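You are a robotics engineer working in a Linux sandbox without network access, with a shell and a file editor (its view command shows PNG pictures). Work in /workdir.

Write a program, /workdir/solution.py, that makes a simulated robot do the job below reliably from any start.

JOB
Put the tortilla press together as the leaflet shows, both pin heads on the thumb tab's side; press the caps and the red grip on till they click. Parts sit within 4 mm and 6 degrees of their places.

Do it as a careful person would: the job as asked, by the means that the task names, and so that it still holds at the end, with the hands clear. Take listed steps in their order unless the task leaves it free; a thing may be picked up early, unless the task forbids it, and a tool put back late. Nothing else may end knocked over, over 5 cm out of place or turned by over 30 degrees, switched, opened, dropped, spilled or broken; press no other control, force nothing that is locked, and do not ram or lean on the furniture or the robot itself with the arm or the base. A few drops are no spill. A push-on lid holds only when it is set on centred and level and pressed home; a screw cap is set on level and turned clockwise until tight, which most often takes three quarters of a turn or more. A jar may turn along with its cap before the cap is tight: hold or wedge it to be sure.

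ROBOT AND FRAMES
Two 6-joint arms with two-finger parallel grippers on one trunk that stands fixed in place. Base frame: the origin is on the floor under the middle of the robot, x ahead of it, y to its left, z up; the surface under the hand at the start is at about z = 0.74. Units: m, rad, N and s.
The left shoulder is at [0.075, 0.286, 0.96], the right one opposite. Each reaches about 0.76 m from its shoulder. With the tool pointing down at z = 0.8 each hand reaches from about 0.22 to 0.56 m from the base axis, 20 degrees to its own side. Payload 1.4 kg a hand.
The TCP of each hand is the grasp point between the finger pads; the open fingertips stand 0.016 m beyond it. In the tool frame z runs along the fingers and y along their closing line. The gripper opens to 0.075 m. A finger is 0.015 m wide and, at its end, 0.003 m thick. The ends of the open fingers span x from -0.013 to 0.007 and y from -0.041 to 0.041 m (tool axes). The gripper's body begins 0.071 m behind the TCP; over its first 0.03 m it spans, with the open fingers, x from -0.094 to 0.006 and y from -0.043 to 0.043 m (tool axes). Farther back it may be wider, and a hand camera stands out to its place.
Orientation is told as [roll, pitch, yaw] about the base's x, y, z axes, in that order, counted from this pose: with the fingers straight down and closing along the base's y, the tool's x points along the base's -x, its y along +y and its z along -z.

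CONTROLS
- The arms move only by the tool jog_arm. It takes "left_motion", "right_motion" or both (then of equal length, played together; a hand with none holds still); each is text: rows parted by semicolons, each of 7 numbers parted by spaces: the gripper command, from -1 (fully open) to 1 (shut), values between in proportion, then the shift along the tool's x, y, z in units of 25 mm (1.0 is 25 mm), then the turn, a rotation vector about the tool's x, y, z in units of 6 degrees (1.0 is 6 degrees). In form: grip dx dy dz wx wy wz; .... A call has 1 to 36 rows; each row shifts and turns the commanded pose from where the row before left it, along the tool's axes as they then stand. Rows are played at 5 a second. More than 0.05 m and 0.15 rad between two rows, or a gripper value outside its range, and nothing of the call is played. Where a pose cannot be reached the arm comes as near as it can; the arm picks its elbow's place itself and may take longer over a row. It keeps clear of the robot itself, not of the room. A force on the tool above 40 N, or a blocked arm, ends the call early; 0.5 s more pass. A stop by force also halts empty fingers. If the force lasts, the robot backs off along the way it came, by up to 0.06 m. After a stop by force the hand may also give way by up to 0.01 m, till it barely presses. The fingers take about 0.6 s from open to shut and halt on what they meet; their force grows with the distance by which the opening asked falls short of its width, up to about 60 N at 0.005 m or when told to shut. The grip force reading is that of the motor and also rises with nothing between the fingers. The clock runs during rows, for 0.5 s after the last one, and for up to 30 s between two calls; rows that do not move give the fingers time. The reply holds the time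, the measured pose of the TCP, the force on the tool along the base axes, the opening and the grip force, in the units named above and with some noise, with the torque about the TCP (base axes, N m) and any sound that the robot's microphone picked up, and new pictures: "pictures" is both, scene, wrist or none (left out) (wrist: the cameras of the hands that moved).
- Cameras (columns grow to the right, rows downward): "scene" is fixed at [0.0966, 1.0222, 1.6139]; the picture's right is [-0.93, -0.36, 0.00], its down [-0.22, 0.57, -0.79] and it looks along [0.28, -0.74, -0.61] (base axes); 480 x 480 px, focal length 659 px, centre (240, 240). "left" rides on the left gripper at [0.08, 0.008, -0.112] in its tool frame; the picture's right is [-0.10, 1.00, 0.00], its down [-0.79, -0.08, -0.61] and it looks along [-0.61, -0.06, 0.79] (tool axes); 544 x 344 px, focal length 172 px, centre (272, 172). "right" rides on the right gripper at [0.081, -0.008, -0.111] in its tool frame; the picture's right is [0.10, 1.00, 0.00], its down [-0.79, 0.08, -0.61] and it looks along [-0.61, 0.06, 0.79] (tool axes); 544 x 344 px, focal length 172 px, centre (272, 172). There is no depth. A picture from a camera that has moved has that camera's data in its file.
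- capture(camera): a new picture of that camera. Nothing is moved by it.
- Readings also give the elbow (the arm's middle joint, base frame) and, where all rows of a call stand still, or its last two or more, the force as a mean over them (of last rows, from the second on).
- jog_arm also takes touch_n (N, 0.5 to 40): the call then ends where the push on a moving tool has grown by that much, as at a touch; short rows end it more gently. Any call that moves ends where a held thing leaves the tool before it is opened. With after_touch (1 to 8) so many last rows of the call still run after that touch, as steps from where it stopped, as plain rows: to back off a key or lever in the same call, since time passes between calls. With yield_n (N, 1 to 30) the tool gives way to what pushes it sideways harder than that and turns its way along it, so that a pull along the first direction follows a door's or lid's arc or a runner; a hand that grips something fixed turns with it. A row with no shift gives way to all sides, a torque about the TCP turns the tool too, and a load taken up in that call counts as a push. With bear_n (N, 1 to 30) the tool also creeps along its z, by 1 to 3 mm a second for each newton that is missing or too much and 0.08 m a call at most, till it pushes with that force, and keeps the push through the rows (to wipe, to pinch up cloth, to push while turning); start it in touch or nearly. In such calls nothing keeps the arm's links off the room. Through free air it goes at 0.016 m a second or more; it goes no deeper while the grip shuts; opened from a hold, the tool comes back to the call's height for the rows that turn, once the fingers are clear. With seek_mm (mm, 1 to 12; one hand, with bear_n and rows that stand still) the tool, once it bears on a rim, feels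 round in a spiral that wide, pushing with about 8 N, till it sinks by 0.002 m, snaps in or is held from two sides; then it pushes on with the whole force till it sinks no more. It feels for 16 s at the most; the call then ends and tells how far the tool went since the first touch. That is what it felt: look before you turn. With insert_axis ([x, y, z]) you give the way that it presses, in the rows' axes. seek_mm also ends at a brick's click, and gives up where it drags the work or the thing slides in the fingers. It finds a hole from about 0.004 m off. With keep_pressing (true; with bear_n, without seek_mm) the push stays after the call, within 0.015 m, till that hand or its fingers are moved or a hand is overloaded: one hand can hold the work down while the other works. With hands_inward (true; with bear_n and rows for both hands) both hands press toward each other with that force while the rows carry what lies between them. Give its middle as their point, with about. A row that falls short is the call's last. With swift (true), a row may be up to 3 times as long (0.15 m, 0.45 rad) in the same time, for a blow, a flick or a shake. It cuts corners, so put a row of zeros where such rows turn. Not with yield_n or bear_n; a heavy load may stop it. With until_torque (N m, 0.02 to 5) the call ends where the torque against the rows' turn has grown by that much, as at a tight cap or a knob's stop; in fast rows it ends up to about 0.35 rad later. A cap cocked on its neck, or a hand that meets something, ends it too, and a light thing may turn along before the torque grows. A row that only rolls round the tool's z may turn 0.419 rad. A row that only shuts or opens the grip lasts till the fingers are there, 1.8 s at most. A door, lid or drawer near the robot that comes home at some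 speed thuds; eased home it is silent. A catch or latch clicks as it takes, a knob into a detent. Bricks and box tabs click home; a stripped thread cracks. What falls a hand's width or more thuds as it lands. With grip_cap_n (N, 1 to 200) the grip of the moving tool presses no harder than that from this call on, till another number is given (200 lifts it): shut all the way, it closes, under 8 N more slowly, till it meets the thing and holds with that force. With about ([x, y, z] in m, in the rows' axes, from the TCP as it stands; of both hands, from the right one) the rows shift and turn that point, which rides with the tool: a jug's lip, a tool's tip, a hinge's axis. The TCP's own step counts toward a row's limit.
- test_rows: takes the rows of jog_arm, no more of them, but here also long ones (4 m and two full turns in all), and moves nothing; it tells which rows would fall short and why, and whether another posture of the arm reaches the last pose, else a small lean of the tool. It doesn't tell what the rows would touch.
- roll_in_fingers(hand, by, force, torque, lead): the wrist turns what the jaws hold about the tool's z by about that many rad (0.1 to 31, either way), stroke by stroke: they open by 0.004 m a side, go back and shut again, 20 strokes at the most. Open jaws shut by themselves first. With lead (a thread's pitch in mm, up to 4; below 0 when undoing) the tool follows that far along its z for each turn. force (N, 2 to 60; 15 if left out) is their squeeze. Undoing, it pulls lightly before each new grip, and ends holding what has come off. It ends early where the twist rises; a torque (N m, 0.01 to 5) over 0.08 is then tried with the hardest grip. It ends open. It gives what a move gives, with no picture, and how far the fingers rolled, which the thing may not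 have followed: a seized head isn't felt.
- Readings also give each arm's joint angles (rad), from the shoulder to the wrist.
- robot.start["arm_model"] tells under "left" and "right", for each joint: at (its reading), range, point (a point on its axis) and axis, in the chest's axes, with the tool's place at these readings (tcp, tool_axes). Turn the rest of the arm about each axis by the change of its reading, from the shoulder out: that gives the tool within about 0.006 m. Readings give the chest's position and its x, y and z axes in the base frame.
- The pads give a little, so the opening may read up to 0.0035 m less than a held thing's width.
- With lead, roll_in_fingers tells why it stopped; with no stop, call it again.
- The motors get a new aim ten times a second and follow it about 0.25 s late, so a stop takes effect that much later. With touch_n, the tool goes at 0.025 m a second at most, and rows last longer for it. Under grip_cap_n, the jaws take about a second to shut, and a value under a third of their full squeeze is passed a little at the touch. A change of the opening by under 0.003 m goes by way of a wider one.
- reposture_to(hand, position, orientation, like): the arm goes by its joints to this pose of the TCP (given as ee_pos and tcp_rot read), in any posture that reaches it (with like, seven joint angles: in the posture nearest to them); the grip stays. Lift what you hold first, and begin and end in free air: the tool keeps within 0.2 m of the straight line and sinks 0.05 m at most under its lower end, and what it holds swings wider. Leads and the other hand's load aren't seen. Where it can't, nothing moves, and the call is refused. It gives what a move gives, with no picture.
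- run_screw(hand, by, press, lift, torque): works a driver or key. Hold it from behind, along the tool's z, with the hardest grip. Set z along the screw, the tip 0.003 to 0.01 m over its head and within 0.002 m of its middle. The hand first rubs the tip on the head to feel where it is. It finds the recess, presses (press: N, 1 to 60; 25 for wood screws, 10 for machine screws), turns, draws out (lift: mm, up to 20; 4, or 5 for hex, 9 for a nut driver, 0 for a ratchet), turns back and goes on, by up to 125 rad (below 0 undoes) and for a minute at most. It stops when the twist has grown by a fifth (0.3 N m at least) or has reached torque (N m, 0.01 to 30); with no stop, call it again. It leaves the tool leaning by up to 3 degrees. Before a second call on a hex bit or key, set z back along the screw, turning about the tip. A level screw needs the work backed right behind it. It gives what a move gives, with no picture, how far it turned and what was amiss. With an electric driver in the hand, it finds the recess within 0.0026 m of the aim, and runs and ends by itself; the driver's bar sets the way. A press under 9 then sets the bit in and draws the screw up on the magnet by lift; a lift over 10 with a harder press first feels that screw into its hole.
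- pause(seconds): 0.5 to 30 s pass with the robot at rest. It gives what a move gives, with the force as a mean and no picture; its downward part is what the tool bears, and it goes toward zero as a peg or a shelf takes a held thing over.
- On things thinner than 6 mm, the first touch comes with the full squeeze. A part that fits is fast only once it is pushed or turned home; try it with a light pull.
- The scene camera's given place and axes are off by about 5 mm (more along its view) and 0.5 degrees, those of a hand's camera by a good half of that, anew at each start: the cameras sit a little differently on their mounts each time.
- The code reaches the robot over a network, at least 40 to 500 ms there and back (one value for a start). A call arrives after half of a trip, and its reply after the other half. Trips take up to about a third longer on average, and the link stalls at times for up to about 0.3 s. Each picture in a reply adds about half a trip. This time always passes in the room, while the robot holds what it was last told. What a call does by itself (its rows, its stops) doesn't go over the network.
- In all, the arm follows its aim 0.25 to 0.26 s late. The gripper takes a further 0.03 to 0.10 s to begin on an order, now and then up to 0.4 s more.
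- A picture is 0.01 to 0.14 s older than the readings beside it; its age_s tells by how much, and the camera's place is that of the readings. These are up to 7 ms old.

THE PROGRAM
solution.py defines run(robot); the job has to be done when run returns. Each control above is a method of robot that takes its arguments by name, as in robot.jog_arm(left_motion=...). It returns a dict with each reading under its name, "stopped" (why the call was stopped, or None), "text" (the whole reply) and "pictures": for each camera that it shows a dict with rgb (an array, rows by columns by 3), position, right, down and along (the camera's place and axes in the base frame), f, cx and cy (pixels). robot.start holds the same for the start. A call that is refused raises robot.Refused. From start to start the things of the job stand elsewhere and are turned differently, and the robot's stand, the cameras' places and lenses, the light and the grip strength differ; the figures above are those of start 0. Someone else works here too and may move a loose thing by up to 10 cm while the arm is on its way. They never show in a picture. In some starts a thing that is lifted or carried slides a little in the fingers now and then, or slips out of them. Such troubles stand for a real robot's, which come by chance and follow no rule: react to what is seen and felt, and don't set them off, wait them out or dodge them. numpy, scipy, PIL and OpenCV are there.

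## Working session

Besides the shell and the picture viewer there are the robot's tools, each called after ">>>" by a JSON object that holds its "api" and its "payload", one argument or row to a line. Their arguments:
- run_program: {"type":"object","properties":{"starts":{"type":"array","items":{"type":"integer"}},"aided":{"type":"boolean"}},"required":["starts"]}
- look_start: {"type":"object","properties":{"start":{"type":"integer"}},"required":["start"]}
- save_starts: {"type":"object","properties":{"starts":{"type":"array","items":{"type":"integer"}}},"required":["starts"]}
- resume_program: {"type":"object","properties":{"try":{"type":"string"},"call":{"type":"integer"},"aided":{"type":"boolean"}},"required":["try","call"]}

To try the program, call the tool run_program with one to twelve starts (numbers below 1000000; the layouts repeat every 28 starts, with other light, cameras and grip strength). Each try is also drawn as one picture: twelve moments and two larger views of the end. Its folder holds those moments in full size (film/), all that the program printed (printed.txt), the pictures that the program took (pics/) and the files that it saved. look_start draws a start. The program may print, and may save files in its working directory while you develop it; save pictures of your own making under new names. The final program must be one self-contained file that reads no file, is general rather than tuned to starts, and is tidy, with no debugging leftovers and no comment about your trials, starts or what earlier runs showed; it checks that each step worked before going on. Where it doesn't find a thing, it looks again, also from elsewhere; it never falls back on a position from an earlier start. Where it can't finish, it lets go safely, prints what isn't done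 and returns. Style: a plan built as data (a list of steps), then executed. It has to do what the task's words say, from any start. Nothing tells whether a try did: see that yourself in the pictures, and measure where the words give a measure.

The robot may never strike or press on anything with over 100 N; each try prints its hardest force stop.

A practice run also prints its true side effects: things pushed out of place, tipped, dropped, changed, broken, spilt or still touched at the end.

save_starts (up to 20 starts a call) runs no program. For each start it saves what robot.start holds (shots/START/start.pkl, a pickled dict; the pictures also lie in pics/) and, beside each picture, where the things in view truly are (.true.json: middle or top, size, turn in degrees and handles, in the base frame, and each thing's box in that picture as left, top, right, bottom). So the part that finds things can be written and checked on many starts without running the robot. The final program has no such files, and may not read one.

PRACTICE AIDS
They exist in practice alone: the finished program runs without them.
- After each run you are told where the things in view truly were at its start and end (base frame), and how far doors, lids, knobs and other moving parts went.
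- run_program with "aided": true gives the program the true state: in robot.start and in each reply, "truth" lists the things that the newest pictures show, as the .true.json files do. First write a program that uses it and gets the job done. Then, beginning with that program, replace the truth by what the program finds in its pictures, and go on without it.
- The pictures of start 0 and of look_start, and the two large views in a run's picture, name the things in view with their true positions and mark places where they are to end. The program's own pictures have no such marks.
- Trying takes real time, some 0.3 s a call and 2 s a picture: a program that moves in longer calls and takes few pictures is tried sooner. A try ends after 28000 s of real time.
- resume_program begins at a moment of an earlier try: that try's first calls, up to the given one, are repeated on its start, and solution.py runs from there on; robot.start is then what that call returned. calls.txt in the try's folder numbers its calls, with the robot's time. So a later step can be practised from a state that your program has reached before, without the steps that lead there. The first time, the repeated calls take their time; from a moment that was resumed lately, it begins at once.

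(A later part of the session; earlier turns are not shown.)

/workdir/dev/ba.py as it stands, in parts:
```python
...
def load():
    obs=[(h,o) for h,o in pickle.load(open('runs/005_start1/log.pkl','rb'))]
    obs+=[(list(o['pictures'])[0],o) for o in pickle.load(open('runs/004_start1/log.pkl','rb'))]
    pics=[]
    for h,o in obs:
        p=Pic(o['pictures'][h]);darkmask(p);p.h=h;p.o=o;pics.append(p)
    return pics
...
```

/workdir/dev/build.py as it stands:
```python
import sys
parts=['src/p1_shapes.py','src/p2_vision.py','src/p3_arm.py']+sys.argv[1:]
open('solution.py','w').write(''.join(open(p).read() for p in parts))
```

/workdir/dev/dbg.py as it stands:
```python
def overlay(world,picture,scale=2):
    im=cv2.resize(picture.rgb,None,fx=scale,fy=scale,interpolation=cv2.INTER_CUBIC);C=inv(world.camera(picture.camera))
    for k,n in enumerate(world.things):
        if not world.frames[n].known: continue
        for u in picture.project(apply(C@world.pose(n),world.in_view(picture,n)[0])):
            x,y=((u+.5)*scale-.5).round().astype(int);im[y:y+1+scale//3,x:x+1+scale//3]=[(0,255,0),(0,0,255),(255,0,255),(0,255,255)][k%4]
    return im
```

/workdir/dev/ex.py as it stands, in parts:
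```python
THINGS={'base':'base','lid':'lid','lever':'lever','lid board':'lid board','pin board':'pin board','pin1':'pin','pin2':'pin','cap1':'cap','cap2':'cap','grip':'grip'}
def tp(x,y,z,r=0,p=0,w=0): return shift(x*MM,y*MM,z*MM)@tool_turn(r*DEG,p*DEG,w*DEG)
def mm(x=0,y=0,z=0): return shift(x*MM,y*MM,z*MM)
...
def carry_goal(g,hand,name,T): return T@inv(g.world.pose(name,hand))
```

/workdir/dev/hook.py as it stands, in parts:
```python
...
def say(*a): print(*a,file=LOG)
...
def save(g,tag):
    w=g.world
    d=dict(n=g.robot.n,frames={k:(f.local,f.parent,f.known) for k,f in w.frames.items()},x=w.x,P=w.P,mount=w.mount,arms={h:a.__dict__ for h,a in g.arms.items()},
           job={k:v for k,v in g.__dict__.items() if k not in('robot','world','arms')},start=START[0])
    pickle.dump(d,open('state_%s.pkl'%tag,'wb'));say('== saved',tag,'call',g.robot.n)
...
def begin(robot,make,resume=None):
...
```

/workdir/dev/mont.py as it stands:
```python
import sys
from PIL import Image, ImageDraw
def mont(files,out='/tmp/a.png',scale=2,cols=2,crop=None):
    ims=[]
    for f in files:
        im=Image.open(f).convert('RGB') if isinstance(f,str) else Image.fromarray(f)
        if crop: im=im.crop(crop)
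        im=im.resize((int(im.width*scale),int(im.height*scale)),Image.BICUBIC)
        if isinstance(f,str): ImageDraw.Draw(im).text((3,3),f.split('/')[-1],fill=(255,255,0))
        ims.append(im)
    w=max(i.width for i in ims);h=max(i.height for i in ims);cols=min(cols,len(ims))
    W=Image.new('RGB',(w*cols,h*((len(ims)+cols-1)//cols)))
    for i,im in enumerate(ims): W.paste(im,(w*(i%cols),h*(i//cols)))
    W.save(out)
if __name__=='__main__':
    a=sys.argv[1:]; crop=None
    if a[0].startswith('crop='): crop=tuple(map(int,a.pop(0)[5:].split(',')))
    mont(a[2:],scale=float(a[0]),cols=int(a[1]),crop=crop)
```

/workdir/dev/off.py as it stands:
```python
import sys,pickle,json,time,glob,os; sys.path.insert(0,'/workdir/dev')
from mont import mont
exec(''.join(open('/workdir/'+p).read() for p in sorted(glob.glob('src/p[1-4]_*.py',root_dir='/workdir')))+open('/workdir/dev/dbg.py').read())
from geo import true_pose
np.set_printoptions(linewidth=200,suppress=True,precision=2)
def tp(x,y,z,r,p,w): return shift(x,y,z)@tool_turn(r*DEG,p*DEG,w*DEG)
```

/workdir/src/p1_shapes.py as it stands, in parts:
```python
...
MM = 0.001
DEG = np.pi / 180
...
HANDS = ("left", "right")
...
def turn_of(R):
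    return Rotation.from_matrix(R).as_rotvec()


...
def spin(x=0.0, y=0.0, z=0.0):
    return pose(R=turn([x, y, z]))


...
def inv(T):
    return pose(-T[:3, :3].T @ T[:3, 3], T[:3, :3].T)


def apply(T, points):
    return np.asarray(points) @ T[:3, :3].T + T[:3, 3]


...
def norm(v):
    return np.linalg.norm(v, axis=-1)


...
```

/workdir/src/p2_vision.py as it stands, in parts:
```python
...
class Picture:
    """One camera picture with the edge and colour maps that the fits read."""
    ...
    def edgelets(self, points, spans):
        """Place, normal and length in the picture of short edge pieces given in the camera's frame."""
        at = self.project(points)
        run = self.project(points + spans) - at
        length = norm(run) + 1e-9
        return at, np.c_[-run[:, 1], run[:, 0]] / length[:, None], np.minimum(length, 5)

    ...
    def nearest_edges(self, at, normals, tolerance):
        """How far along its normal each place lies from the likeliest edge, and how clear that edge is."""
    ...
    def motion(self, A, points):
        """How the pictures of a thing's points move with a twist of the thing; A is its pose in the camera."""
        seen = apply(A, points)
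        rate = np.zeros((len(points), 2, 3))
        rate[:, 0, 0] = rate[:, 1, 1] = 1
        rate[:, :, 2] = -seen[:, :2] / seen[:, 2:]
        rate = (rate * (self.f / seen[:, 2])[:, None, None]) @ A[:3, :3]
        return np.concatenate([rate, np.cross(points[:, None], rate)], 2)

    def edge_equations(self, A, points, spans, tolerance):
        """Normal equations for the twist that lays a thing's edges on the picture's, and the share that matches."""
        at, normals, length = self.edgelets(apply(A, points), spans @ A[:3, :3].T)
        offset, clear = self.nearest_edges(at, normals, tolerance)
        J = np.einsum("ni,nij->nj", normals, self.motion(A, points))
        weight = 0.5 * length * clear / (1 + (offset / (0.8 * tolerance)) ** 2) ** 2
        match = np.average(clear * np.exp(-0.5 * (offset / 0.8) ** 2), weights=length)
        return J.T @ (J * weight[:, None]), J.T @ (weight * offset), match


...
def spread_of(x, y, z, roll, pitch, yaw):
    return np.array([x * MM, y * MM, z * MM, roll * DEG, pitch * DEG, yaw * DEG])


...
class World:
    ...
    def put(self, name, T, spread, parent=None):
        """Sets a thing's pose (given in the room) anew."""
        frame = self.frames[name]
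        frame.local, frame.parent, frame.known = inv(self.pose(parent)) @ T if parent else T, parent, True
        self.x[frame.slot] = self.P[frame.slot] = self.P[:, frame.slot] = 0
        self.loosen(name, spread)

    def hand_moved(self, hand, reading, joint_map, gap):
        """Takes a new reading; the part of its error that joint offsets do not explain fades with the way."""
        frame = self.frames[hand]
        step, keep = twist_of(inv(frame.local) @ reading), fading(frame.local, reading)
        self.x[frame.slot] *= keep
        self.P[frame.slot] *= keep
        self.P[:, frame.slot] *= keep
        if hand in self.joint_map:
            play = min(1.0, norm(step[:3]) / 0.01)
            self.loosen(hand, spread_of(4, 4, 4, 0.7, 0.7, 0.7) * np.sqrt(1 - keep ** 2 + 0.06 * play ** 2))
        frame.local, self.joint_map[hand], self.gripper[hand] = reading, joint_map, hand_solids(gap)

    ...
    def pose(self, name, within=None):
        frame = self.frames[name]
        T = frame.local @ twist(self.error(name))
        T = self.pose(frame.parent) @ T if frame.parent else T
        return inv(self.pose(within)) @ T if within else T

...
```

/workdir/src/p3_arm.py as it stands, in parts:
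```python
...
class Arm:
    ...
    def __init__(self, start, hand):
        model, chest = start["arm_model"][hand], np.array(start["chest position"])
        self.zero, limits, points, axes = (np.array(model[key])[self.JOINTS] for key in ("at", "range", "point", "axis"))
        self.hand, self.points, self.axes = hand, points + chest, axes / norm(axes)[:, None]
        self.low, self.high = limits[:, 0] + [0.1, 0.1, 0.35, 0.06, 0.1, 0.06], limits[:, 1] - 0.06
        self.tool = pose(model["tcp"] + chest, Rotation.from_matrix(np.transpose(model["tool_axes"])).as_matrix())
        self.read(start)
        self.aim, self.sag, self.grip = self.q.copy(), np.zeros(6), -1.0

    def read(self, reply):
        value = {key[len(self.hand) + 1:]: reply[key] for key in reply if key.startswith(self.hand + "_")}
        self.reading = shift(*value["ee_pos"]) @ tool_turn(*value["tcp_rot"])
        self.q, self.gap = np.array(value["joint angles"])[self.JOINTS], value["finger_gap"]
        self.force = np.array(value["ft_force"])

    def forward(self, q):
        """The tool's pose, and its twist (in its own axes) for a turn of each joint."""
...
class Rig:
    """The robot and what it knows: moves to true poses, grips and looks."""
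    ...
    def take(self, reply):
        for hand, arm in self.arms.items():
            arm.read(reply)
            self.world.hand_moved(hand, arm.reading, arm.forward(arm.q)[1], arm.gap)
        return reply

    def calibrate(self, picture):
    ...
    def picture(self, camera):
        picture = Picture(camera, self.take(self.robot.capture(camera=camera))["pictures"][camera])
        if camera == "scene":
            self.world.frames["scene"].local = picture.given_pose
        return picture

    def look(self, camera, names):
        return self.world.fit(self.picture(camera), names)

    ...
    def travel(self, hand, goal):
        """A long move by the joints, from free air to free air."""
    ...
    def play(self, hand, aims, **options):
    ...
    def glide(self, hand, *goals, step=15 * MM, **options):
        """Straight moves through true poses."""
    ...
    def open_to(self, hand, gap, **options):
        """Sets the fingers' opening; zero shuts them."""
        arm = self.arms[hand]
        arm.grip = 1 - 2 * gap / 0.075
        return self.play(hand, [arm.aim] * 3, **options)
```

>>> {"api": "run_program", "payload": {
  "starts": [0]
}}

```text
start 0: the program crashed; ended at 5 s after 5 calls; force stops 0; side effects: none; picture: runs/012_start0/film.png
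truly, at the start (base frame, m): press base middle [0.528, -0.013, 0.775], turned -88.0 degrees; press lid middle [0.519, 0.335, 0.769], turned -81.0 degrees; press lever middle [0.529, 0.212, 0.767], turned -81.0 degrees; brass pin middle [0.442, -0.211, 0.757], turned -179.0 degrees; brass pin middle [0.497, -0.21, 0.757], turned -179.0 degrees; lever grip middle [0.604, -0.204, 0.759], turned -179.0 degrees; pin cap middle [0.55, -0.161, 0.757], turned -179.0 degrees; pin cap middle [0.552, -0.221, 0.757], turned -179.0 degrees; lid board middle [0.516, 0.297, 0.748], turned -81.0 degrees; pin board middle [0.517, -0.205, 0.746], turned -89.0 degrees
truly, at the end (base frame, m): press base middle [0.528, -0.013, 0.775], turned -88.0 degrees; press lid middle [0.519, 0.335, 0.769], turned -81.0 degrees; press lever middle [0.529, 0.212, 0.767], turned -81.0 degrees; brass pin middle [0.442, -0.211, 0.757], turned -179.0 degrees; brass pin middle [0.497, -0.21, 0.757], turned -179.0 degrees; lever grip middle [0.604, -0.204, 0.759], turned -179.0 degrees; pin cap middle [0.55, -0.161, 0.757], turned -179.0 degrees; pin cap middle [0.552, -0.221, 0.757], turned -179.0 degrees; pin board middle [0.517, -0.205, 0.746], turned -89.0 degrees; lid board middle [0.516, 0.297, 0.748], turned -81.0 degrees; tortilla press leaflet middle [0.782, -0.041, 0.873], turned -91.0 degrees
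Traceback (most recent call last):
  File "solution.py", line 788, in run
    g.look('left',['base','lid','lever','lid board']);g.look('right',['base','pin board','pin1','pin2','cap1','cap2','grip'])
    ~~~~~~^^^^^^^^^^^^^^^^^^^^^^^^^^^^^^^^^^^^^^^^^^^
  File "solution.py", line 671, in look
    return self.world.fit(self.picture(camera), names)
                          ~~~~~~~~~~~~^^^^^^^^
  File "solution.py", line 665, in picture
    picture = Picture(camera, self.take(self.robot.capture(camera=camera))["pictures"][camera])
                              ~~~~~~~~~^^^^^^^^^^^^^^^^^^^^^^^^^^^^^^^^^^^
  File "solution.py", line 653, in take
    arm.read(reply)
    ~~~~~~~~^^^^^^^
  File "solution.py", line 599, in read
    self.reading = shift(*value["ee_pos"]) @ tool_turn(*value["tcp_rot"])
                          ~~~~~^^^^^^^^^^
KeyError: 'ee_pos'
```

```bash
cd /workdir; cut -c1-260 runs/012_start0/dev.txt
```

```text
1 repo l p[484.5 223.8 961.2] gap 74.8 F[-5.9, 2.9, -1.8] 
2 jog_ l p[485.7 222.4 963.2] gap 74.8 F[-6.0, 1.4, -1.4] 
3 repo r p[ 483.2 -215.3  961.6] gap 75.0 F[-6.7, -1.2, -2.5] 
4 jog_ r p[ 485.4 -217.2  962.9] gap 75.0 F[-6.9, -1.5, -1.9] 
```

```bash
cd /workdir && python3 - <<'E'
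import pickle
L=pickle.load(open('runs/011_start2/log.pkl','rb'));print(L[1].keys(),{k:v for k,v in L[1]['pictures']['left'].items() if k!='rgb'})
s=open('src/p3_arm.py').read()
s=s.replace('''        picture = Picture(camera, self.take(self.robot.capture(camera=camera))["pictures"][camera])
        if camera == "scene":
            self.world.frames["scene"].local = picture.given_pose
        return picture
''','''        picture = Picture(camera, self.robot.capture(camera=camera)["pictures"][camera])
        if camera == "scene":
            self.world.frames["scene"].local = picture.given_pose
        else:
            self.arms[camera].reading = picture.given_pose @ self.arms[camera].tool_in_camera
            self.moved(camera)
        return picture
''')
s=s.replace('''            self.world.hand_moved(hand, arm.reading, arm.forward(arm.q)[1], arm.gap)
        return reply
''','''            self.moved(hand)
        return reply

    def moved(self, hand):
        arm = self.arms[hand]
        self.world.hand_moved(hand, arm.reading, arm.forward(arm.q)[1], arm.gap)
''')
s=s.replace('''        self.read(start)
''','''        self.read(start)
        self.tool_in_camera = inv(Picture(hand, start["pictures"][hand]).given_pose) @ self.reading
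''')
open('src/p3_arm.py','w').write(s)
E
python3 dev/build.py dev/hook.py dev/ex.py dev/e3.py
```

```text
dict_keys(['stopped', 'text', 'taken', 'pictures']) {'position': array([0.3786, 0.2279, 1.0504]), 'right': array([0.0806, 0.9966, 0.0206]), 'down': array([ 0.6111, -0.0659,  0.7888]), 'along': array([ 0.7875, -0.051 , -0.6143]), 'f': 171.7, 'cx': 272.0, 'cy': 172.0, 'age_s': 0.047}
```

>>> {"api": "run_program", "payload": {
  "starts": [0]
}}

```text
start 0: the program ran to its end; ended at 45 s after 48 calls; force stops 0; side effects: press lid is still touched; picture: runs/013_start0/film.png
truly, at the start (base frame, m): press base middle [0.528, -0.013, 0.775], turned -88.0 degrees; press lid middle [0.519, 0.335, 0.769], turned -81.0 degrees; press lever middle [0.529, 0.212, 0.767], turned -81.0 degrees; brass pin middle [0.442, -0.211, 0.757], turned -179.0 degrees; brass pin middle [0.497, -0.21, 0.757], turned -179.0 degrees; lever grip middle [0.604, -0.204, 0.759], turned -179.0 degrees; pin cap middle [0.55, -0.161, 0.757], turned -179.0 degrees; pin cap middle [0.552, -0.221, 0.757], turned -179.0 degrees; lid board middle [0.516, 0.297, 0.748], turned -81.0 degrees; pin board middle [0.517, -0.205, 0.746], turned -89.0 degrees
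truly, at the end (base frame, m): press base middle [0.356, 0.001, 0.775], turned -89.0 degrees; press lid middle [0.508, 0.334, 0.827], turned -81.0 degrees; press lever middle [0.529, 0.213, 0.767], turned -81.0 degrees; brass pin middle [0.442, -0.211, 0.757], turned -179.0 degrees; brass pin middle [0.497, -0.21, 0.757], turned -179.0 degrees; lever grip middle [0.604, -0.204, 0.759], turned -179.0 degrees; pin cap middle [0.55, -0.161, 0.757], turned -179.0 degrees; pin cap middle [0.552, -0.221, 0.757], turned -179.0 degrees; lid board middle [0.516, 0.297, 0.748], turned -81.0 degrees; pin board middle [0.517, -0.205, 0.746], turned -89.0 degrees; red dish towel middle [0.785, 0.522, 0.76], its own corners [[0.714, 0.489, 0.741], [0.842, 0.453, 0.742], [0.902, 0.597, 0.741], [0.692, 0.593, 0.742]], 30% lying open
```

```bash
cd /workdir; cut -c1-260 runs/013_start0/dev.txt
```

```text
1 repo l p[483.3 223.5 961.3] gap 74.8 F[-5.9, 2.9, -1.7] 
2 jog_ l p[485.5 222.4 963.9] gap 74.8 F[-7.2, 1.7, -1.8] 
3 repo r p[ 483.7 -214.6  961.5] gap 75.0 F[-6.0, -0.4, -2.4] 
4 jog_ r p[ 486.1 -217.2  963.3] gap 75.0 F[-6.8, -1.2, -1.6] 
   5 look left base 0.69 [527.5 -13.4 739.4] [-0.  -0.   1.6] | lid 0.74 [504.8 335.8 755.2] [-0.   0.1  9.2] | lever 0.82 [438.  198.3 766.8] [-0.5  0.1  9. ] | lid board 0.94 [515.4 296.5 740.2] [ 0.  -0.   9.1]
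   6 look right base 0.82 [528.5 -12.6 739.3] [ 0.  -0.   1.8] | pin board 0.87 [ 517.3 -205.8  739.7] [0.  0.  1.1] | pin1 0.49 [ 441.7 -254.9  756.9] [-0.1 -0.   1.5] | pin2 0.72 [ 497.3 -253.9  756.9] [-0.1 -0.   1.7] | cap1 0.94 [ 550.9 -169.8  757. ] [-0.
7 repo r p[ 323.  -270.4  929.1] gap 75.0 F[2.6, 0.7, 0.3] 
8 jog_ r p[ 329.1 -270.1  928.9] gap 75.0 F[4.5, 1.7, 1.5] 
9 repo l p[412.  -25.7 874.7] gap 74.8 F[-5.3, 1.7, -1.7] 
10 jog_ l p[423.4 -18.4 875.4] gap 74.8 F[-4.1, 3.7, -1.4] 
   11 look left base 0.69 [528.4 -12.6 739.3] [ 0.  -0.   1.8]
12 jog_ l p[434.3 -23.9 851.7] gap 74.8 F[-0.2, -0.2, 2.2] 
   13 look left base 0.72 [528.4 -12.6 739.3] [ 0.  -0.   1.8]
   servo [ 3.8 -3.7  9.8] [-0.6 -0.8 -0.4]
14 jog_ l p[430.8 -20.6 841.2] gap 74.8 F[-0.5, 0.0, 1.8] 
   15 look left base 0.73 [528.4 -12.6 739.3] [ 0.  -0.   1.8]
   servo [ 0.7 -0.2 -0.2] [-0.  -0.1  0.4]
16 jog_ l p[429.2 -19.6 804.6] gap 74.8 F[-0.5, 0.2, 1.9] 
   17 look left base 0.79 [528.4 -12.6 739.3] [ 0.  -0.   1.8]
   servo [-0.1  1.3 -1.7] [0.1 0.2 0.3]
18 jog_ l p[429.7 -20.5 804.8] gap 62.1 F[0.7, -1.1, 5.0] 
   19 look left base 0.77 [-77.2  -0.7  85. ] [ 179.9  -14.9 -179.6]
20 jog_ l p[250.5  -9.6 805.8] gap 61.7 F[7.3, -3.2, 0.2] 
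   21 look left base 0.78 [-72.   -0.4  89.5] [ 179.9  -18.4 -179.9]
base [351.1  -6.7 742.7] [-1.7 -0.6  0.7]
22 jog_ l p[234.4  -6.5 802.3] gap 75.2 F[2.1, -1.8, 0.2] 
23 jog_ l p[231.6  -1.2 863.7] gap 75.2 F[0.2, -0.1, -3.0] 
   24 look left base 0.72 [346.9  -3.  740. ] [-0.   0.   0.5]
   25 look right base 0.83 [348.6  -0.8 740. ] [0.  0.  0.7]
== saved base call 25
26 repo l p[519.1 343.7 890.8] gap 75.2 F[-7.0, -0.3, -1.3] 
27 jog_ l p[517.4 338.4 890.7] gap 75.2 F[-7.5, -0.2, -1.1] 
28 jog_ l p[517.6 338.4 890.8] gap 36.1 F[-6.1, 0.9, -1.5] 
   29 look left lid 0.70 [503.2 336.5 755.2] [-0.  -0.1  9.5] | lever 0.93 [437.  198.5 766.7] [-0.5  0.2  9.3]
30 jog_ l p[513.  335.  811.3] gap 36.1 F[0.8, 0.6, 2.7] 
   31 look left lid 0.64 [503.3 336.4 755.2] [-0.  -0.1  9.5]
   servo [ 0.1 -0.7  1.7] [0.1 0.2 0. ]
32 jog_ l p[513.  336.3 808.3] gap 36.1 F[1.1, -0.1, 2.0] 
   33 look left lid 0.44 [503.3 336.4 755.2] [-0.  -0.1  9.5]
   servo [-0.8  0.5 -1.4] [-0.4 -0.  -0. ]
34 jog_ l p[513.4 334.1 808.3] gap 36.1 F[-1.7, 0.2, 1.2] 
   35 look left lid 0.62 [503.3 336.4 755.2] [-0.  -0.1  9.5]
   servo [-0.7 -2.3 -1.3] [-0.2 -0.1 -0.3]
36 jog_ l p[512.5 337.7 807.1] gap 36.1 F[-6.2, -0.4, 0.3] 
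   37 look left lid 0.39 [503.3 336.4 755.2] [-0.  -0.1  9.5]
   servo [-1.4  1.3 -3.3] [0.1 0.2 0.1]
38 jog_ l p[515.1 334.8 786.9] gap 36.1 F[1.1, 0.4, 2.4] 
   39 look left lid 0.67 [503.3 336.4 755.2] [-0.  -0.   9.5]
   servo [ 2.1 -1.5  2.4] [ 0.  -0.2  0. ]
40 jog_ l p[512.1 337.2 783.2] gap 36.1 F[-0.6, -0.5, 3.9] 
   41 look left lid 0.58 [503.3 336.5 755.2] [ 0.  -0.   9.5]
   servo [-0.9 -1.1 -1.3] [-0.2  0.   0.2]
42 jog_ l p[511.9 338.2 783.2] gap 36.1 F[-2.7, 0.0, 2.2] 
   43 look left lid 0.51 [503.4 336.5 755.2] [ 0.  -0.   9.4]
   servo [-1.1 -0.4 -1.2] [-0.   0.1 -0.2]
44 jog_ l p[512.2 339.1 785.3] gap 16.0 F[-1.5, -1.4, 2.7] 
   45 look left lid 0.62 [13.  -0.4 25. ] [ 179.8  -15.5 -179.4]
46 jog_ l p[502.  337.6 846.5] gap 16.0 F[-1.3, -0.6, -8.1] 
   47 look left lid 0.62 [12.7 -0.3 25.4] [ 179.7  -15.6 -179.6] | lever 0.86 [437.1 198.6 766.7] [-0.6  0.2  9.3]
lid [492.  336.1 815.4] [0.6 4.4 8.9]
   48 look scene lid 0.74 [12.7 -0.3 25.4] [ 179.7  -15.5 -179.6] | base 0.71 [353.2  -0.3 740. ] [0.  0.  0.6] | lever 0.86 [436.5 198.3 766.7] [-0.6  0.1  9.4]
== saved lidup call 48
```

```bash
cd /workdir; O=runs/013_start0/ov; python3 dev/mont.py crop=144,0,944,480 1 2 $O/019_left.jpg $O/024_left.jpg $O/037_left.jpg $O/043_left.jpg $O/047_left.jpg $O/025_right.jpg
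```

```text
(no output)
```

View /tmp/a.png

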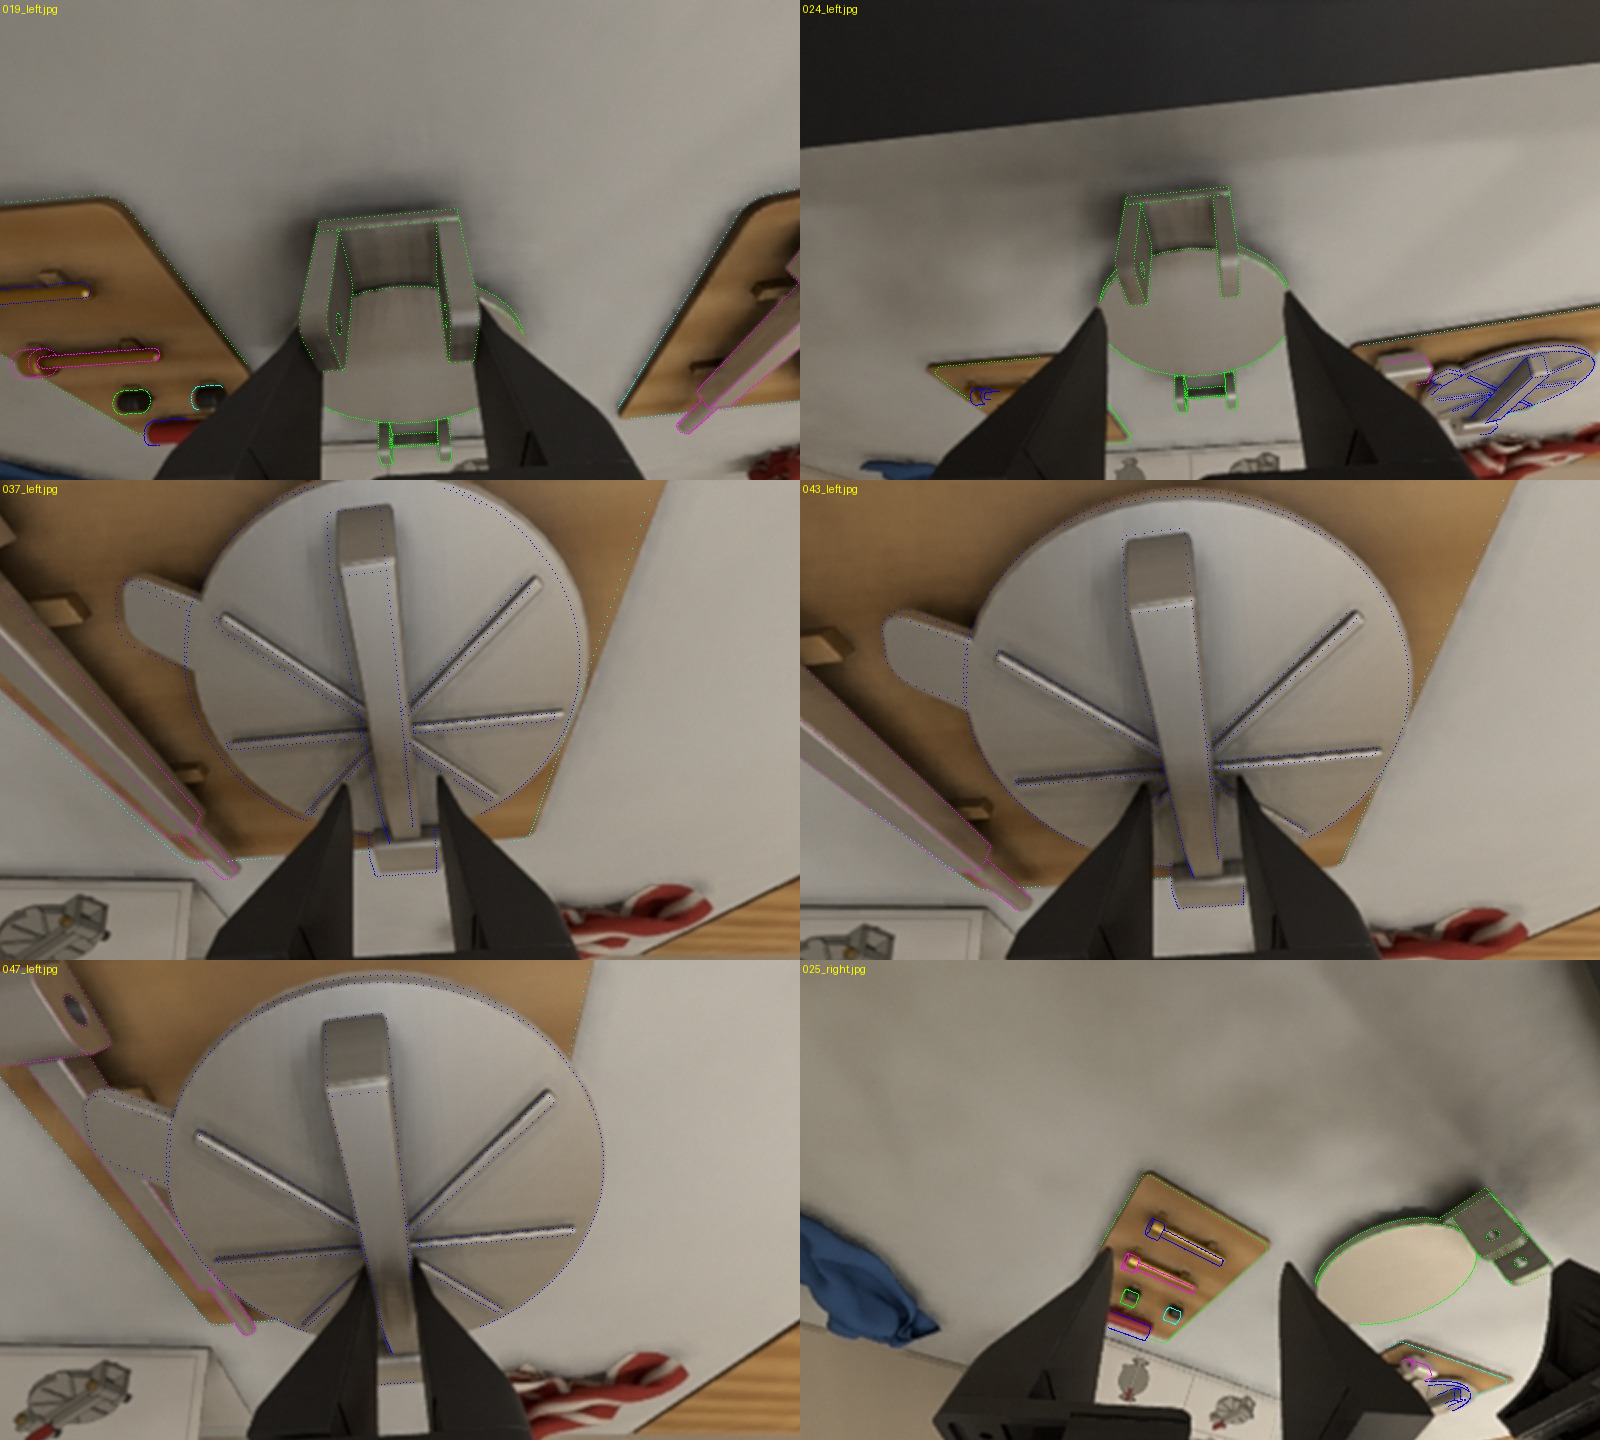

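```bash
cd /workdir; python3 - <<'E'
s=open('src/p2_vision.py').read()
s=s.replace('''        at, normals, length = self.edgelets(apply(A, points), spans @ A[:3, :3].T)
        offset, clear = self.nearest_edges(at, normals, tolerance)
        J = np.einsum("ni,nij->nj", normals, self.motion(A, points))
        weight = 0.5 * length * clear / (1 + (offset / (0.8 * tolerance)) ** 2) ** 2
        match = np.average(clear * np.exp(-0.5 * (offset / 0.8) ** 2), weights=length)
''','''        seen = apply(A, points)
        at, normals, length = self.edgelets(seen, spans @ A[:3, :3].T)
        blur = np.hypot(0.75, 0.35 * MM * self.f / seen[:, 2].clip(0.04))
        offset, clear = self.nearest_edges(at, normals, tolerance * np.median(blur) / 0.8)
        J = np.einsum("ni,nij->nj", normals, self.motion(A, points))
        weight = 0.3 * length * clear / blur ** 2 / (1 + (offset / (blur * tolerance)) ** 2) ** 2
        match = np.average(clear * np.exp(-0.5 * (offset / blur) ** 2), weights=length)
''')
s=s.replace("0.06 * play ** 2","0.12 * play ** 2").replace("norm(step[:3]) / 0.01)","norm(step[:3]) / 0.003)")
open('src/p2_vision.py','w').write(s)
E
cat >> dev/ex.py <<'E'
def bring(g,hand,name,T,looks,tol=1.0,tries=4,w=(1,1,1),at=(0,0,0),**kw):
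    for k in range(tries):
        g.glide(hand,carry_goal(g,hand,name,g.world.pose('base')@T),**kw)
        for c,n in looks: g.look(c,n)
        A=g.world.pose(name,'base');e=(apply(A,np.array(at)*MM)-apply(T,np.array(at)*MM))*1000;a=turn_of(A[:3,:3]@T[:3,:3].T)/DEG
        say('   bring',e,a)
        if norm(e*w)<tol and norm(a)<1.5*tol: return True
def sp(x=0,y=0,z=0): return spin(x*DEG,y*DEG,z*DEG)
E
cat > dev/e4.py <<'E'

def run(robot):
    g=begin(robot,lambda r:Rig(r,THINGS),'/workdir/runs/013_start0/state_lidup.pkl');w=g.world;P=w.pose
    g.travel('right',P('base')@tp(100,-130,110,0,-15,90))
    S=mm(0.3,0,20.1);L=[('left',['lid','base']),('right',['lid','base'])];K=(97,0,0)
    g.glide('left',mm(z=30)@P('left'),carry_goal(g,'left','lid',P('base')@mm(z=85)@S))
    for c,n in L: g.look(c,n)
    bring(g,'left','lid',mm(z=65)@S,L,2,at=K)
    bring(g,'left','lid',mm(0,3,33)@S@sp(x=8),L,1.5,at=K,step=0.006)
    for T in (mm(0,3,23)@S@sp(x=8),mm(0,-3,21)@S@sp(x=8),mm(0,-1,13)@S): bring(g,'left','lid',T,L,tries=1,at=K,step=0.003)
    bring(g,'left','lid',mm(0,0,4)@S,L,1,at=K,step=0.003)
    bring(g,'left','lid',mm(0,0,-1)@S,L,1,tries=3,w=(1,0,0),at=K,step=0.003)
    g.open_to('left',0.036);w.put('lid',P('lid'),spread_of(2,1,2,1,1,1),'base')
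    g.glide('left',mm(z=50)@P('left'))
    for c,n in L: g.look(c,n)
    save(g,'lidin')
E
python3 dev/build.py dev/hook.py dev/ex.py dev/e4.py
```

```text
(no output)
```

>>> {"api": "resume_program", "payload": {
  "try": "013_start0",
  "call": 48
}}

```text
start 0: the program ran to its end; ended at 94 s after 60 calls; force stops 0; side effects: none; picture: runs/014_start0/film.png
truly, at the start (base frame, m): press base middle [0.528, -0.013, 0.775], turned -88.0 degrees; press lid middle [0.519, 0.335, 0.769], turned -81.0 degrees; press lever middle [0.529, 0.212, 0.767], turned -81.0 degrees; brass pin middle [0.442, -0.211, 0.757], turned -179.0 degrees; brass pin middle [0.497, -0.21, 0.757], turned -179.0 degrees; lever grip middle [0.604, -0.204, 0.759], turned -179.0 degrees; pin cap middle [0.55, -0.161, 0.757], turned -179.0 degrees; pin cap middle [0.552, -0.221, 0.757], turned -179.0 degrees; lid board middle [0.516, 0.297, 0.748], turned -81.0 degrees; pin board middle [0.517, -0.205, 0.746], turned -89.0 degrees
truly, at the end (base frame, m): press base middle [0.356, 0.001, 0.775], turned -89.0 degrees; press lid middle [0.374, -0.006, 0.787], turned -91.0 degrees; press lever middle [0.529, 0.213, 0.767], turned -81.0 degrees; brass pin middle [0.442, -0.211, 0.757], turned -179.0 degrees; brass pin middle [0.497, -0.21, 0.757], turned -179.0 degrees; lever grip middle [0.604, -0.204, 0.759], turned -179.0 degrees; pin cap middle [0.55, -0.161, 0.757], turned -179.0 degrees; pin cap middle [0.552, -0.221, 0.757], turned -179.0 degrees; pin board middle [0.517, -0.205, 0.746], turned -89.0 degrees; tortilla press leaflet middle [0.782, -0.041, 0.873], turned -91.0 degrees; lid board middle [0.516, 0.297, 0.748], turned -81.0 degrees
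```

```bash
cd /workdir; cut -c1-200 runs/014*/dev.txt | grep -v look; tail -3 runs/014*/dev.txt
```

```text
49 repo r p[ 449.1 -131.3  849.3] gap 75.0 F[-4.7, -1.9, -1.2] 
50 jog_ r p[ 453.1 -129.4  851.7] gap 75.0 F[-3.7, -1.5, 0.2] 
51 jog_ l p[358.9  -6.1 883.7] gap 15.5 F[-4.4, 5.6, -5.0] 
54 jog_ l p[360.5  -7.  858. ] gap 15.5 F[0.9, -0.4, -2.8] 
   bring [0.5 1.3 2.5] [0.6 0.2 0.1]
57 jog_ l p[359.5  -7.7 853.5] gap 15.5 F[3.0, -2.3, -4.3] 
   bring [-0.1  0.5 -2.6] [ 0.4  0.1 -0.1]
60 jog_ l p[359.4  -7.6 853.5] gap 15.5 F[4.9, -4.6, -5.4] 
   bring [-0.4  0.9 -2.8] [ 0.3  0.1 -0. ]
63 jog_ l p[359.2  -7.9 853.7] gap 15.5 F[2.5, -2.9, -6.2] 
   bring [-0.9  0.5 -2.9] [0.2 0.3 0.1]
66 jog_ l p[360.9 -11.1 825.1] gap 15.5 F[-4.1, 6.3, -4.1] 
   bring [ 2.3 -2.2  3. ] [-1.7 -0.4  0.5]
69 jog_ l p[360.2 -11.5 822.6] gap 15.5 F[-4.2, 6.0, -4.8] 
   bring [ 1.8 -3.1  0.5] [-0.4 -0.1  0. ]
72 jog_ l p[359.4 -10.  823.5] gap 15.5 F[-1.6, 1.1, -5.3] 
   bring [ 0.5 -1.2  0.3] [-0.1  0.2  0.1]
75 jog_ l p[361.6 -11.9 818.8] gap 15.5 F[-0.4, -0.8, -1.9] 
   bring [ 3.4 -3.5  7.4] [-0.5 -0.6 -0. ]
78 jog_ l p[358.5 -14.3 815.3] gap 15.5 F[-4.6, 4.9, -1.8] 
   bring [0.7 1.4 6.2] [-0.1 -0.9  0.4]
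81 jog_ l p[362.9 -10.7 807.7] gap 15.5 F[0.8, -4.1, 1.0] 
   bring [ 3.5 -2.3  5.5] [ 1.2 -1.5  0. ]
84 jog_ l p[362.2 -10.2 803.7] gap 15.5 F[-0.9, -2.3, 4.3]  left hand out of reach, approached as far as the arm can: row 2 (row 2: the arm would meet the other arm; short by 0.004 m and 0.0 rad)
   bring [ 3.3 -4.8 11.3] [ 0.6 -1.4 -0.5]
87 jog_ l p[362.2 -10.2 803.7] gap 15.7 F[0.1, -1.9, 4.1] 
   bring [ 3.3 -5.1 11.7] [ 0.6 -1.5 -0.6]
90 jog_ l p[362.2 -10.2 803.7] gap 15.7 F[0.2, -3.1, 3.3] 
   bring [ 3.3 -5.2 11.9] [ 0.5 -1.5 -0.7]
93 jog_ l p[362.3 -10.2 803.7] gap 15.7 F[-0.9, -1.7, 3.1] 
   bring [ 3.3 -5.3 12.1] [ 0.4 -1.5 -0.7]
96 jog_ l p[362.3 -10.2 803.7] gap 15.7 F[0.1, -2.2, 3.6] 
   bring [ 3.3 -5.4 17.3] [ 0.4 -1.5 -0.8]
99 jog_ l p[362.3 -10.2 803.7] gap 15.7 F[-0.5, -1.4, 2.7] 
   bring [ 3.3 -5.5 17.3] [ 0.3 -1.5 -0.8]
102 jog_ l p[362.3 -10.2 803.6] gap 15.7 F[0.0, -2.6, 3.1] 
   bring [ 3.4 -5.6 17.4] [ 0.3 -1.5 -0.8]
105 jog_ l p[362.  -10.1 804. ] gap 35.8 F[-0.6, -1.0, 0.5] 
106 jog_ l p[362.5 -15.8 839.6] gap 35.8 F[-0.2, 1.8, -4.5] 
== saved lidin call 108
   107 look left lid 0.65 [ 5.5 -5.2 33.2] [-1.  -4.9 -1.3] | base 0.58 [353.1  -0.  740. ] [0.  0.  0.5]
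   108 look right lid 0.56 [ 5.5 -5.1 33.8] [-1.2 -5.9 -1.1] | base 0.82 [353.1  -0.  740. ] [0.  0.  0.5]
== saved lidin call 108
```

```bash
cd /workdir; O=runs/014_start0/ov; python3 dev/mont.py crop=144,0,944,480 1 2 $O/073_left.jpg $O/074_right.jpg $O/076_left.jpg $O/077_right.jpg $O/107_left.jpg $O/108_right.jpg
```

```text
(no output)
```

View /tmp/a.png

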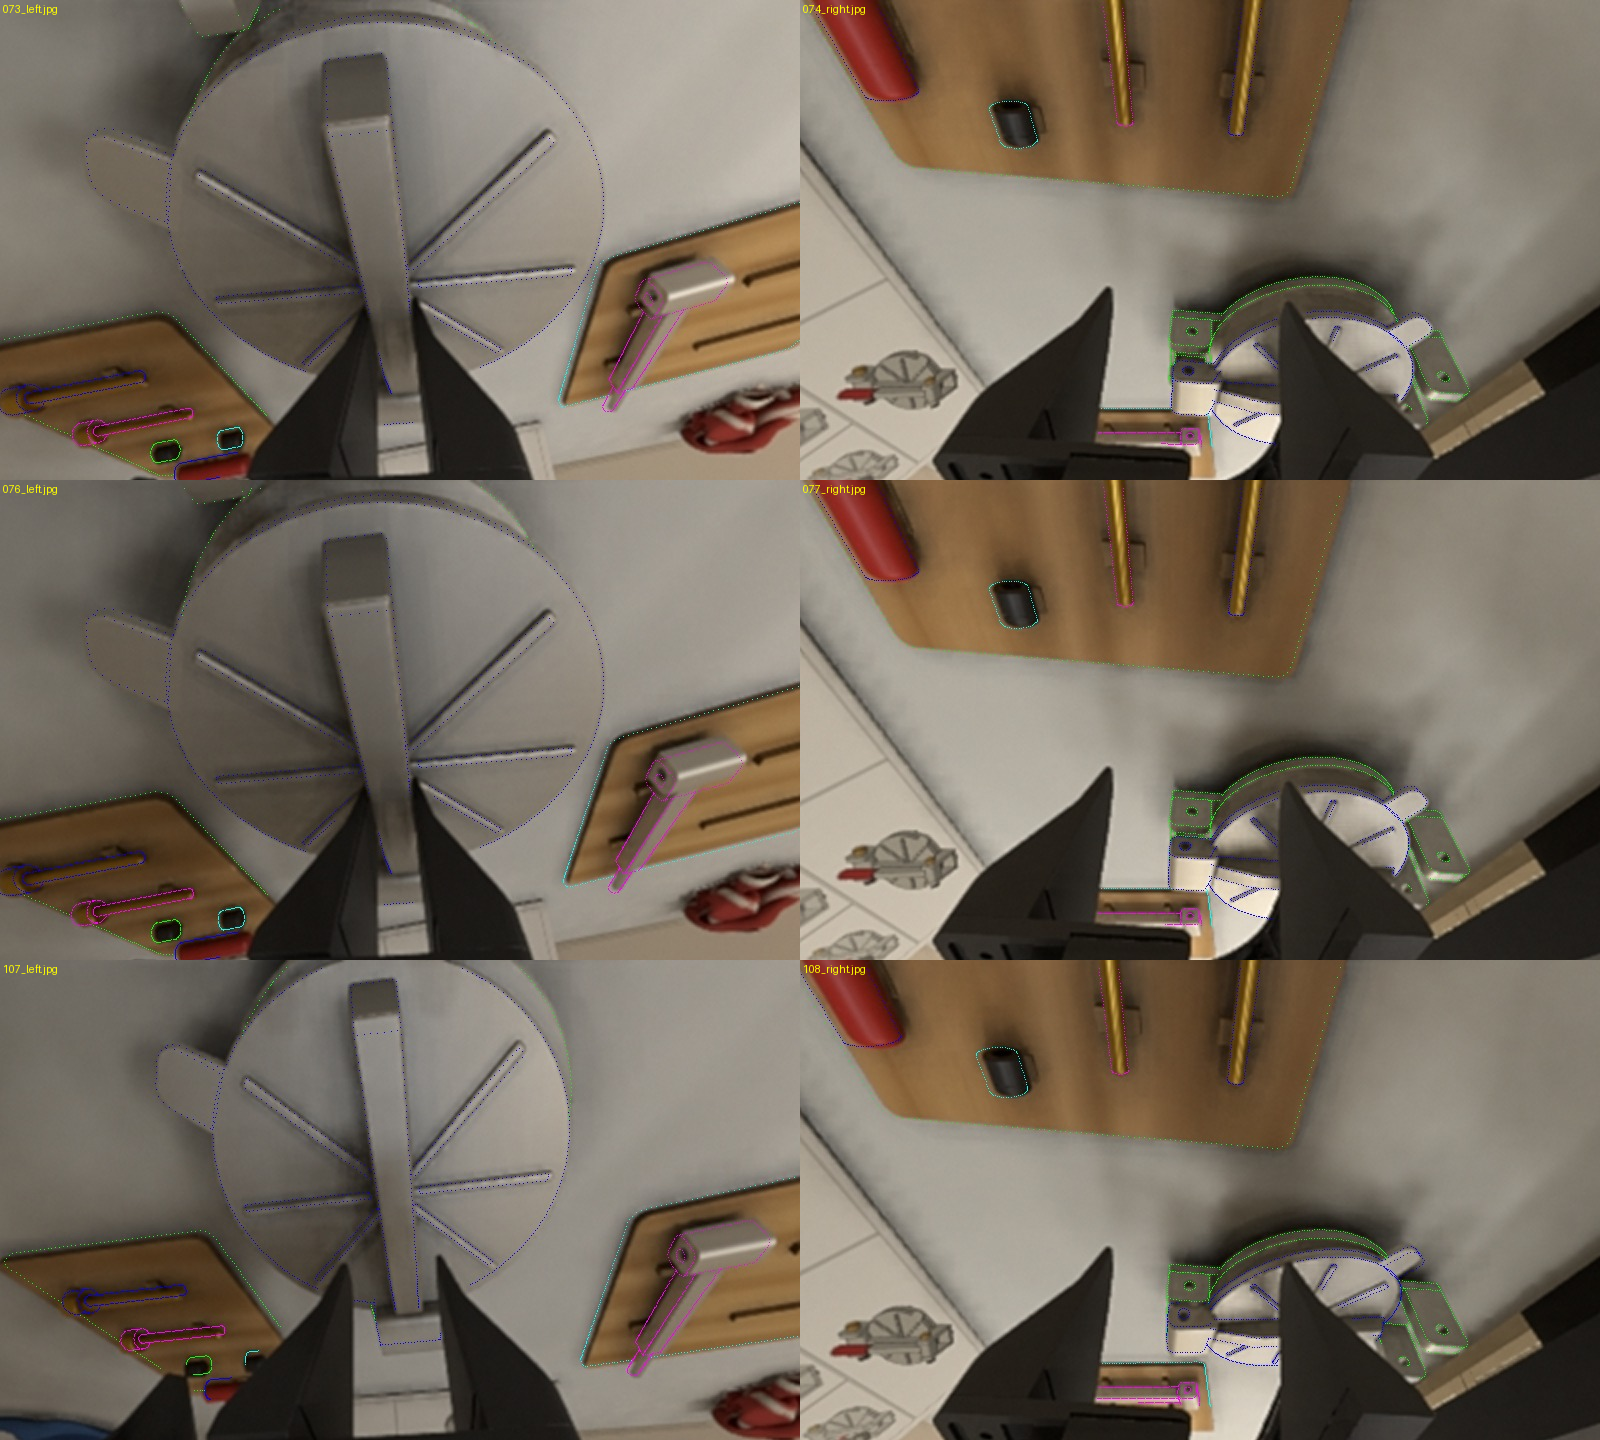

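```bash
cd /workdir
cat > dev/e5.py <<'E'

def run(robot):
    g=begin(robot,lambda r:Rig(r,THINGS),'/workdir/runs/013_start0/state_lidup.pkl');w=g.world;P=w.pose;rng=np.random.default_rng(0);log=[]
    g.glide('left',mm(z=30)@P('left'),tp(360,30,900,0,-15,0))
    g.travel('right',tp(420,-250,860,0,-30,90))
    for h in HANDS:
        a=g.arms[h];q0=a.aim.copy()
        for i in range(150):
            n=(1,3,8)[i//50]
            d=rng.normal(size=6)*a.PLAY*1.6*(rng.random(6)<0.7)-0.3*(a.aim-q0)
            r=dict(h=h,n=n,aim0=a.aim.copy(),q0=a.q.copy(),T0=a.reading)
            o=g.play(h,[a.aim+d*(k+1)/n for k in range(n)]+[a.aim+d])
            r.update(aim=a.aim.copy(),q=a.q.copy(),T=a.reading,F=a.force,M=o[h+'_torque']);log.append(r)
    pickle.dump(log,open('log.pkl','wb'))
E
python3 dev/build.py dev/hook.py dev/ex.py dev/e5.py; cat > dev/an5.py <<'E'
exec(open('dev/off.py').read())
L=pickle.load(open(sorted(glob.glob('runs/*/log.pkl'))[-1],'rb'))
from PIL import Image,ImageDraw
im=Image.new('RGB',(1800,600),'white');D=ImageDraw.Draw(im)
for a,h in enumerate(HANDS):
  for j in range(6):
    ox,oy=150+300*j,150+300*a;D.line([ox-140,oy,ox+140,oy],fill='gray');D.line([ox,oy-140,ox,oy+140],fill='gray')
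    l=[r for r in L if r['h']==h];m=np.median([r['aim'][j]-r['q'][j] for r in l]);D.text((ox-140,oy-140),'%s J%d med %.0f (2.5px/mrad; x: aim-q0, y: aim-q)'%(h,j+1,m*1000),fill='black')
    for r in l:
        x=(r['aim'][j]-r['q0'][j]-m)*2500;y=(r['aim'][j]-r['q'][j]-m)*2500*1.5
        if abs(x)<145: D.ellipse([ox+x-2,oy-y-2,ox+x+2,oy-y+2],fill={1:'red',3:'green',8:'blue'}[r['n']])
im.save('/tmp/a.png')
E
```

```text
(no output)
```

>>> {"api": "resume_program", "payload": {
  "try": "013_start0",
  "call": 48
}}

```text
start 0: the program ran to its end; ended at 531 s after 303 calls; force stops 0; side effects: press lid is still touched; picture: runs/015_start0/film.png
truly, at the start (base frame, m): press base middle [0.528, -0.013, 0.775], turned -88.0 degrees; press lid middle [0.519, 0.335, 0.769], turned -81.0 degrees; press lever middle [0.529, 0.212, 0.767], turned -81.0 degrees; brass pin middle [0.442, -0.211, 0.757], turned -179.0 degrees; brass pin middle [0.497, -0.21, 0.757], turned -179.0 degrees; lever grip middle [0.604, -0.204, 0.759], turned -179.0 degrees; pin cap middle [0.55, -0.161, 0.757], turned -179.0 degrees; pin cap middle [0.552, -0.221, 0.757], turned -179.0 degrees; lid board middle [0.516, 0.297, 0.748], turned -81.0 degrees; pin board middle [0.517, -0.205, 0.746], turned -89.0 degrees
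truly, at the end (base frame, m): press base middle [0.356, 0.001, 0.775], turned -89.0 degrees; press lid middle [0.374, 0.025, 0.894], turned -92.0 degrees; press lever middle [0.529, 0.213, 0.767], turned -81.0 degrees; brass pin middle [0.442, -0.211, 0.757], turned -179.0 degrees; brass pin middle [0.497, -0.21, 0.757], turned -179.0 degrees; lever grip middle [0.604, -0.204, 0.759], turned -179.0 degrees; pin cap middle [0.55, -0.161, 0.757], turned -179.0 degrees; pin cap middle [0.552, -0.221, 0.757], turned -179.0 degrees; pin board middle [0.517, -0.205, 0.746], turned -89.0 degrees; lid board middle [0.516, 0.297, 0.748], turned -81.0 degrees; tortilla press leaflet middle [0.782, -0.041, 0.873], turned -91.0 degrees; blue napkin middle [0.771, -0.497, 0.756], its own corners [[0.82, -0.481, 0.741], [0.792, -0.409, 0.757], [0.704, -0.571, 0.743], [0.81, -0.578, 0.742]], 29% lying open
```

```bash
cd /workdir; python3 dev/an5.py
```

```text
(no output)
```

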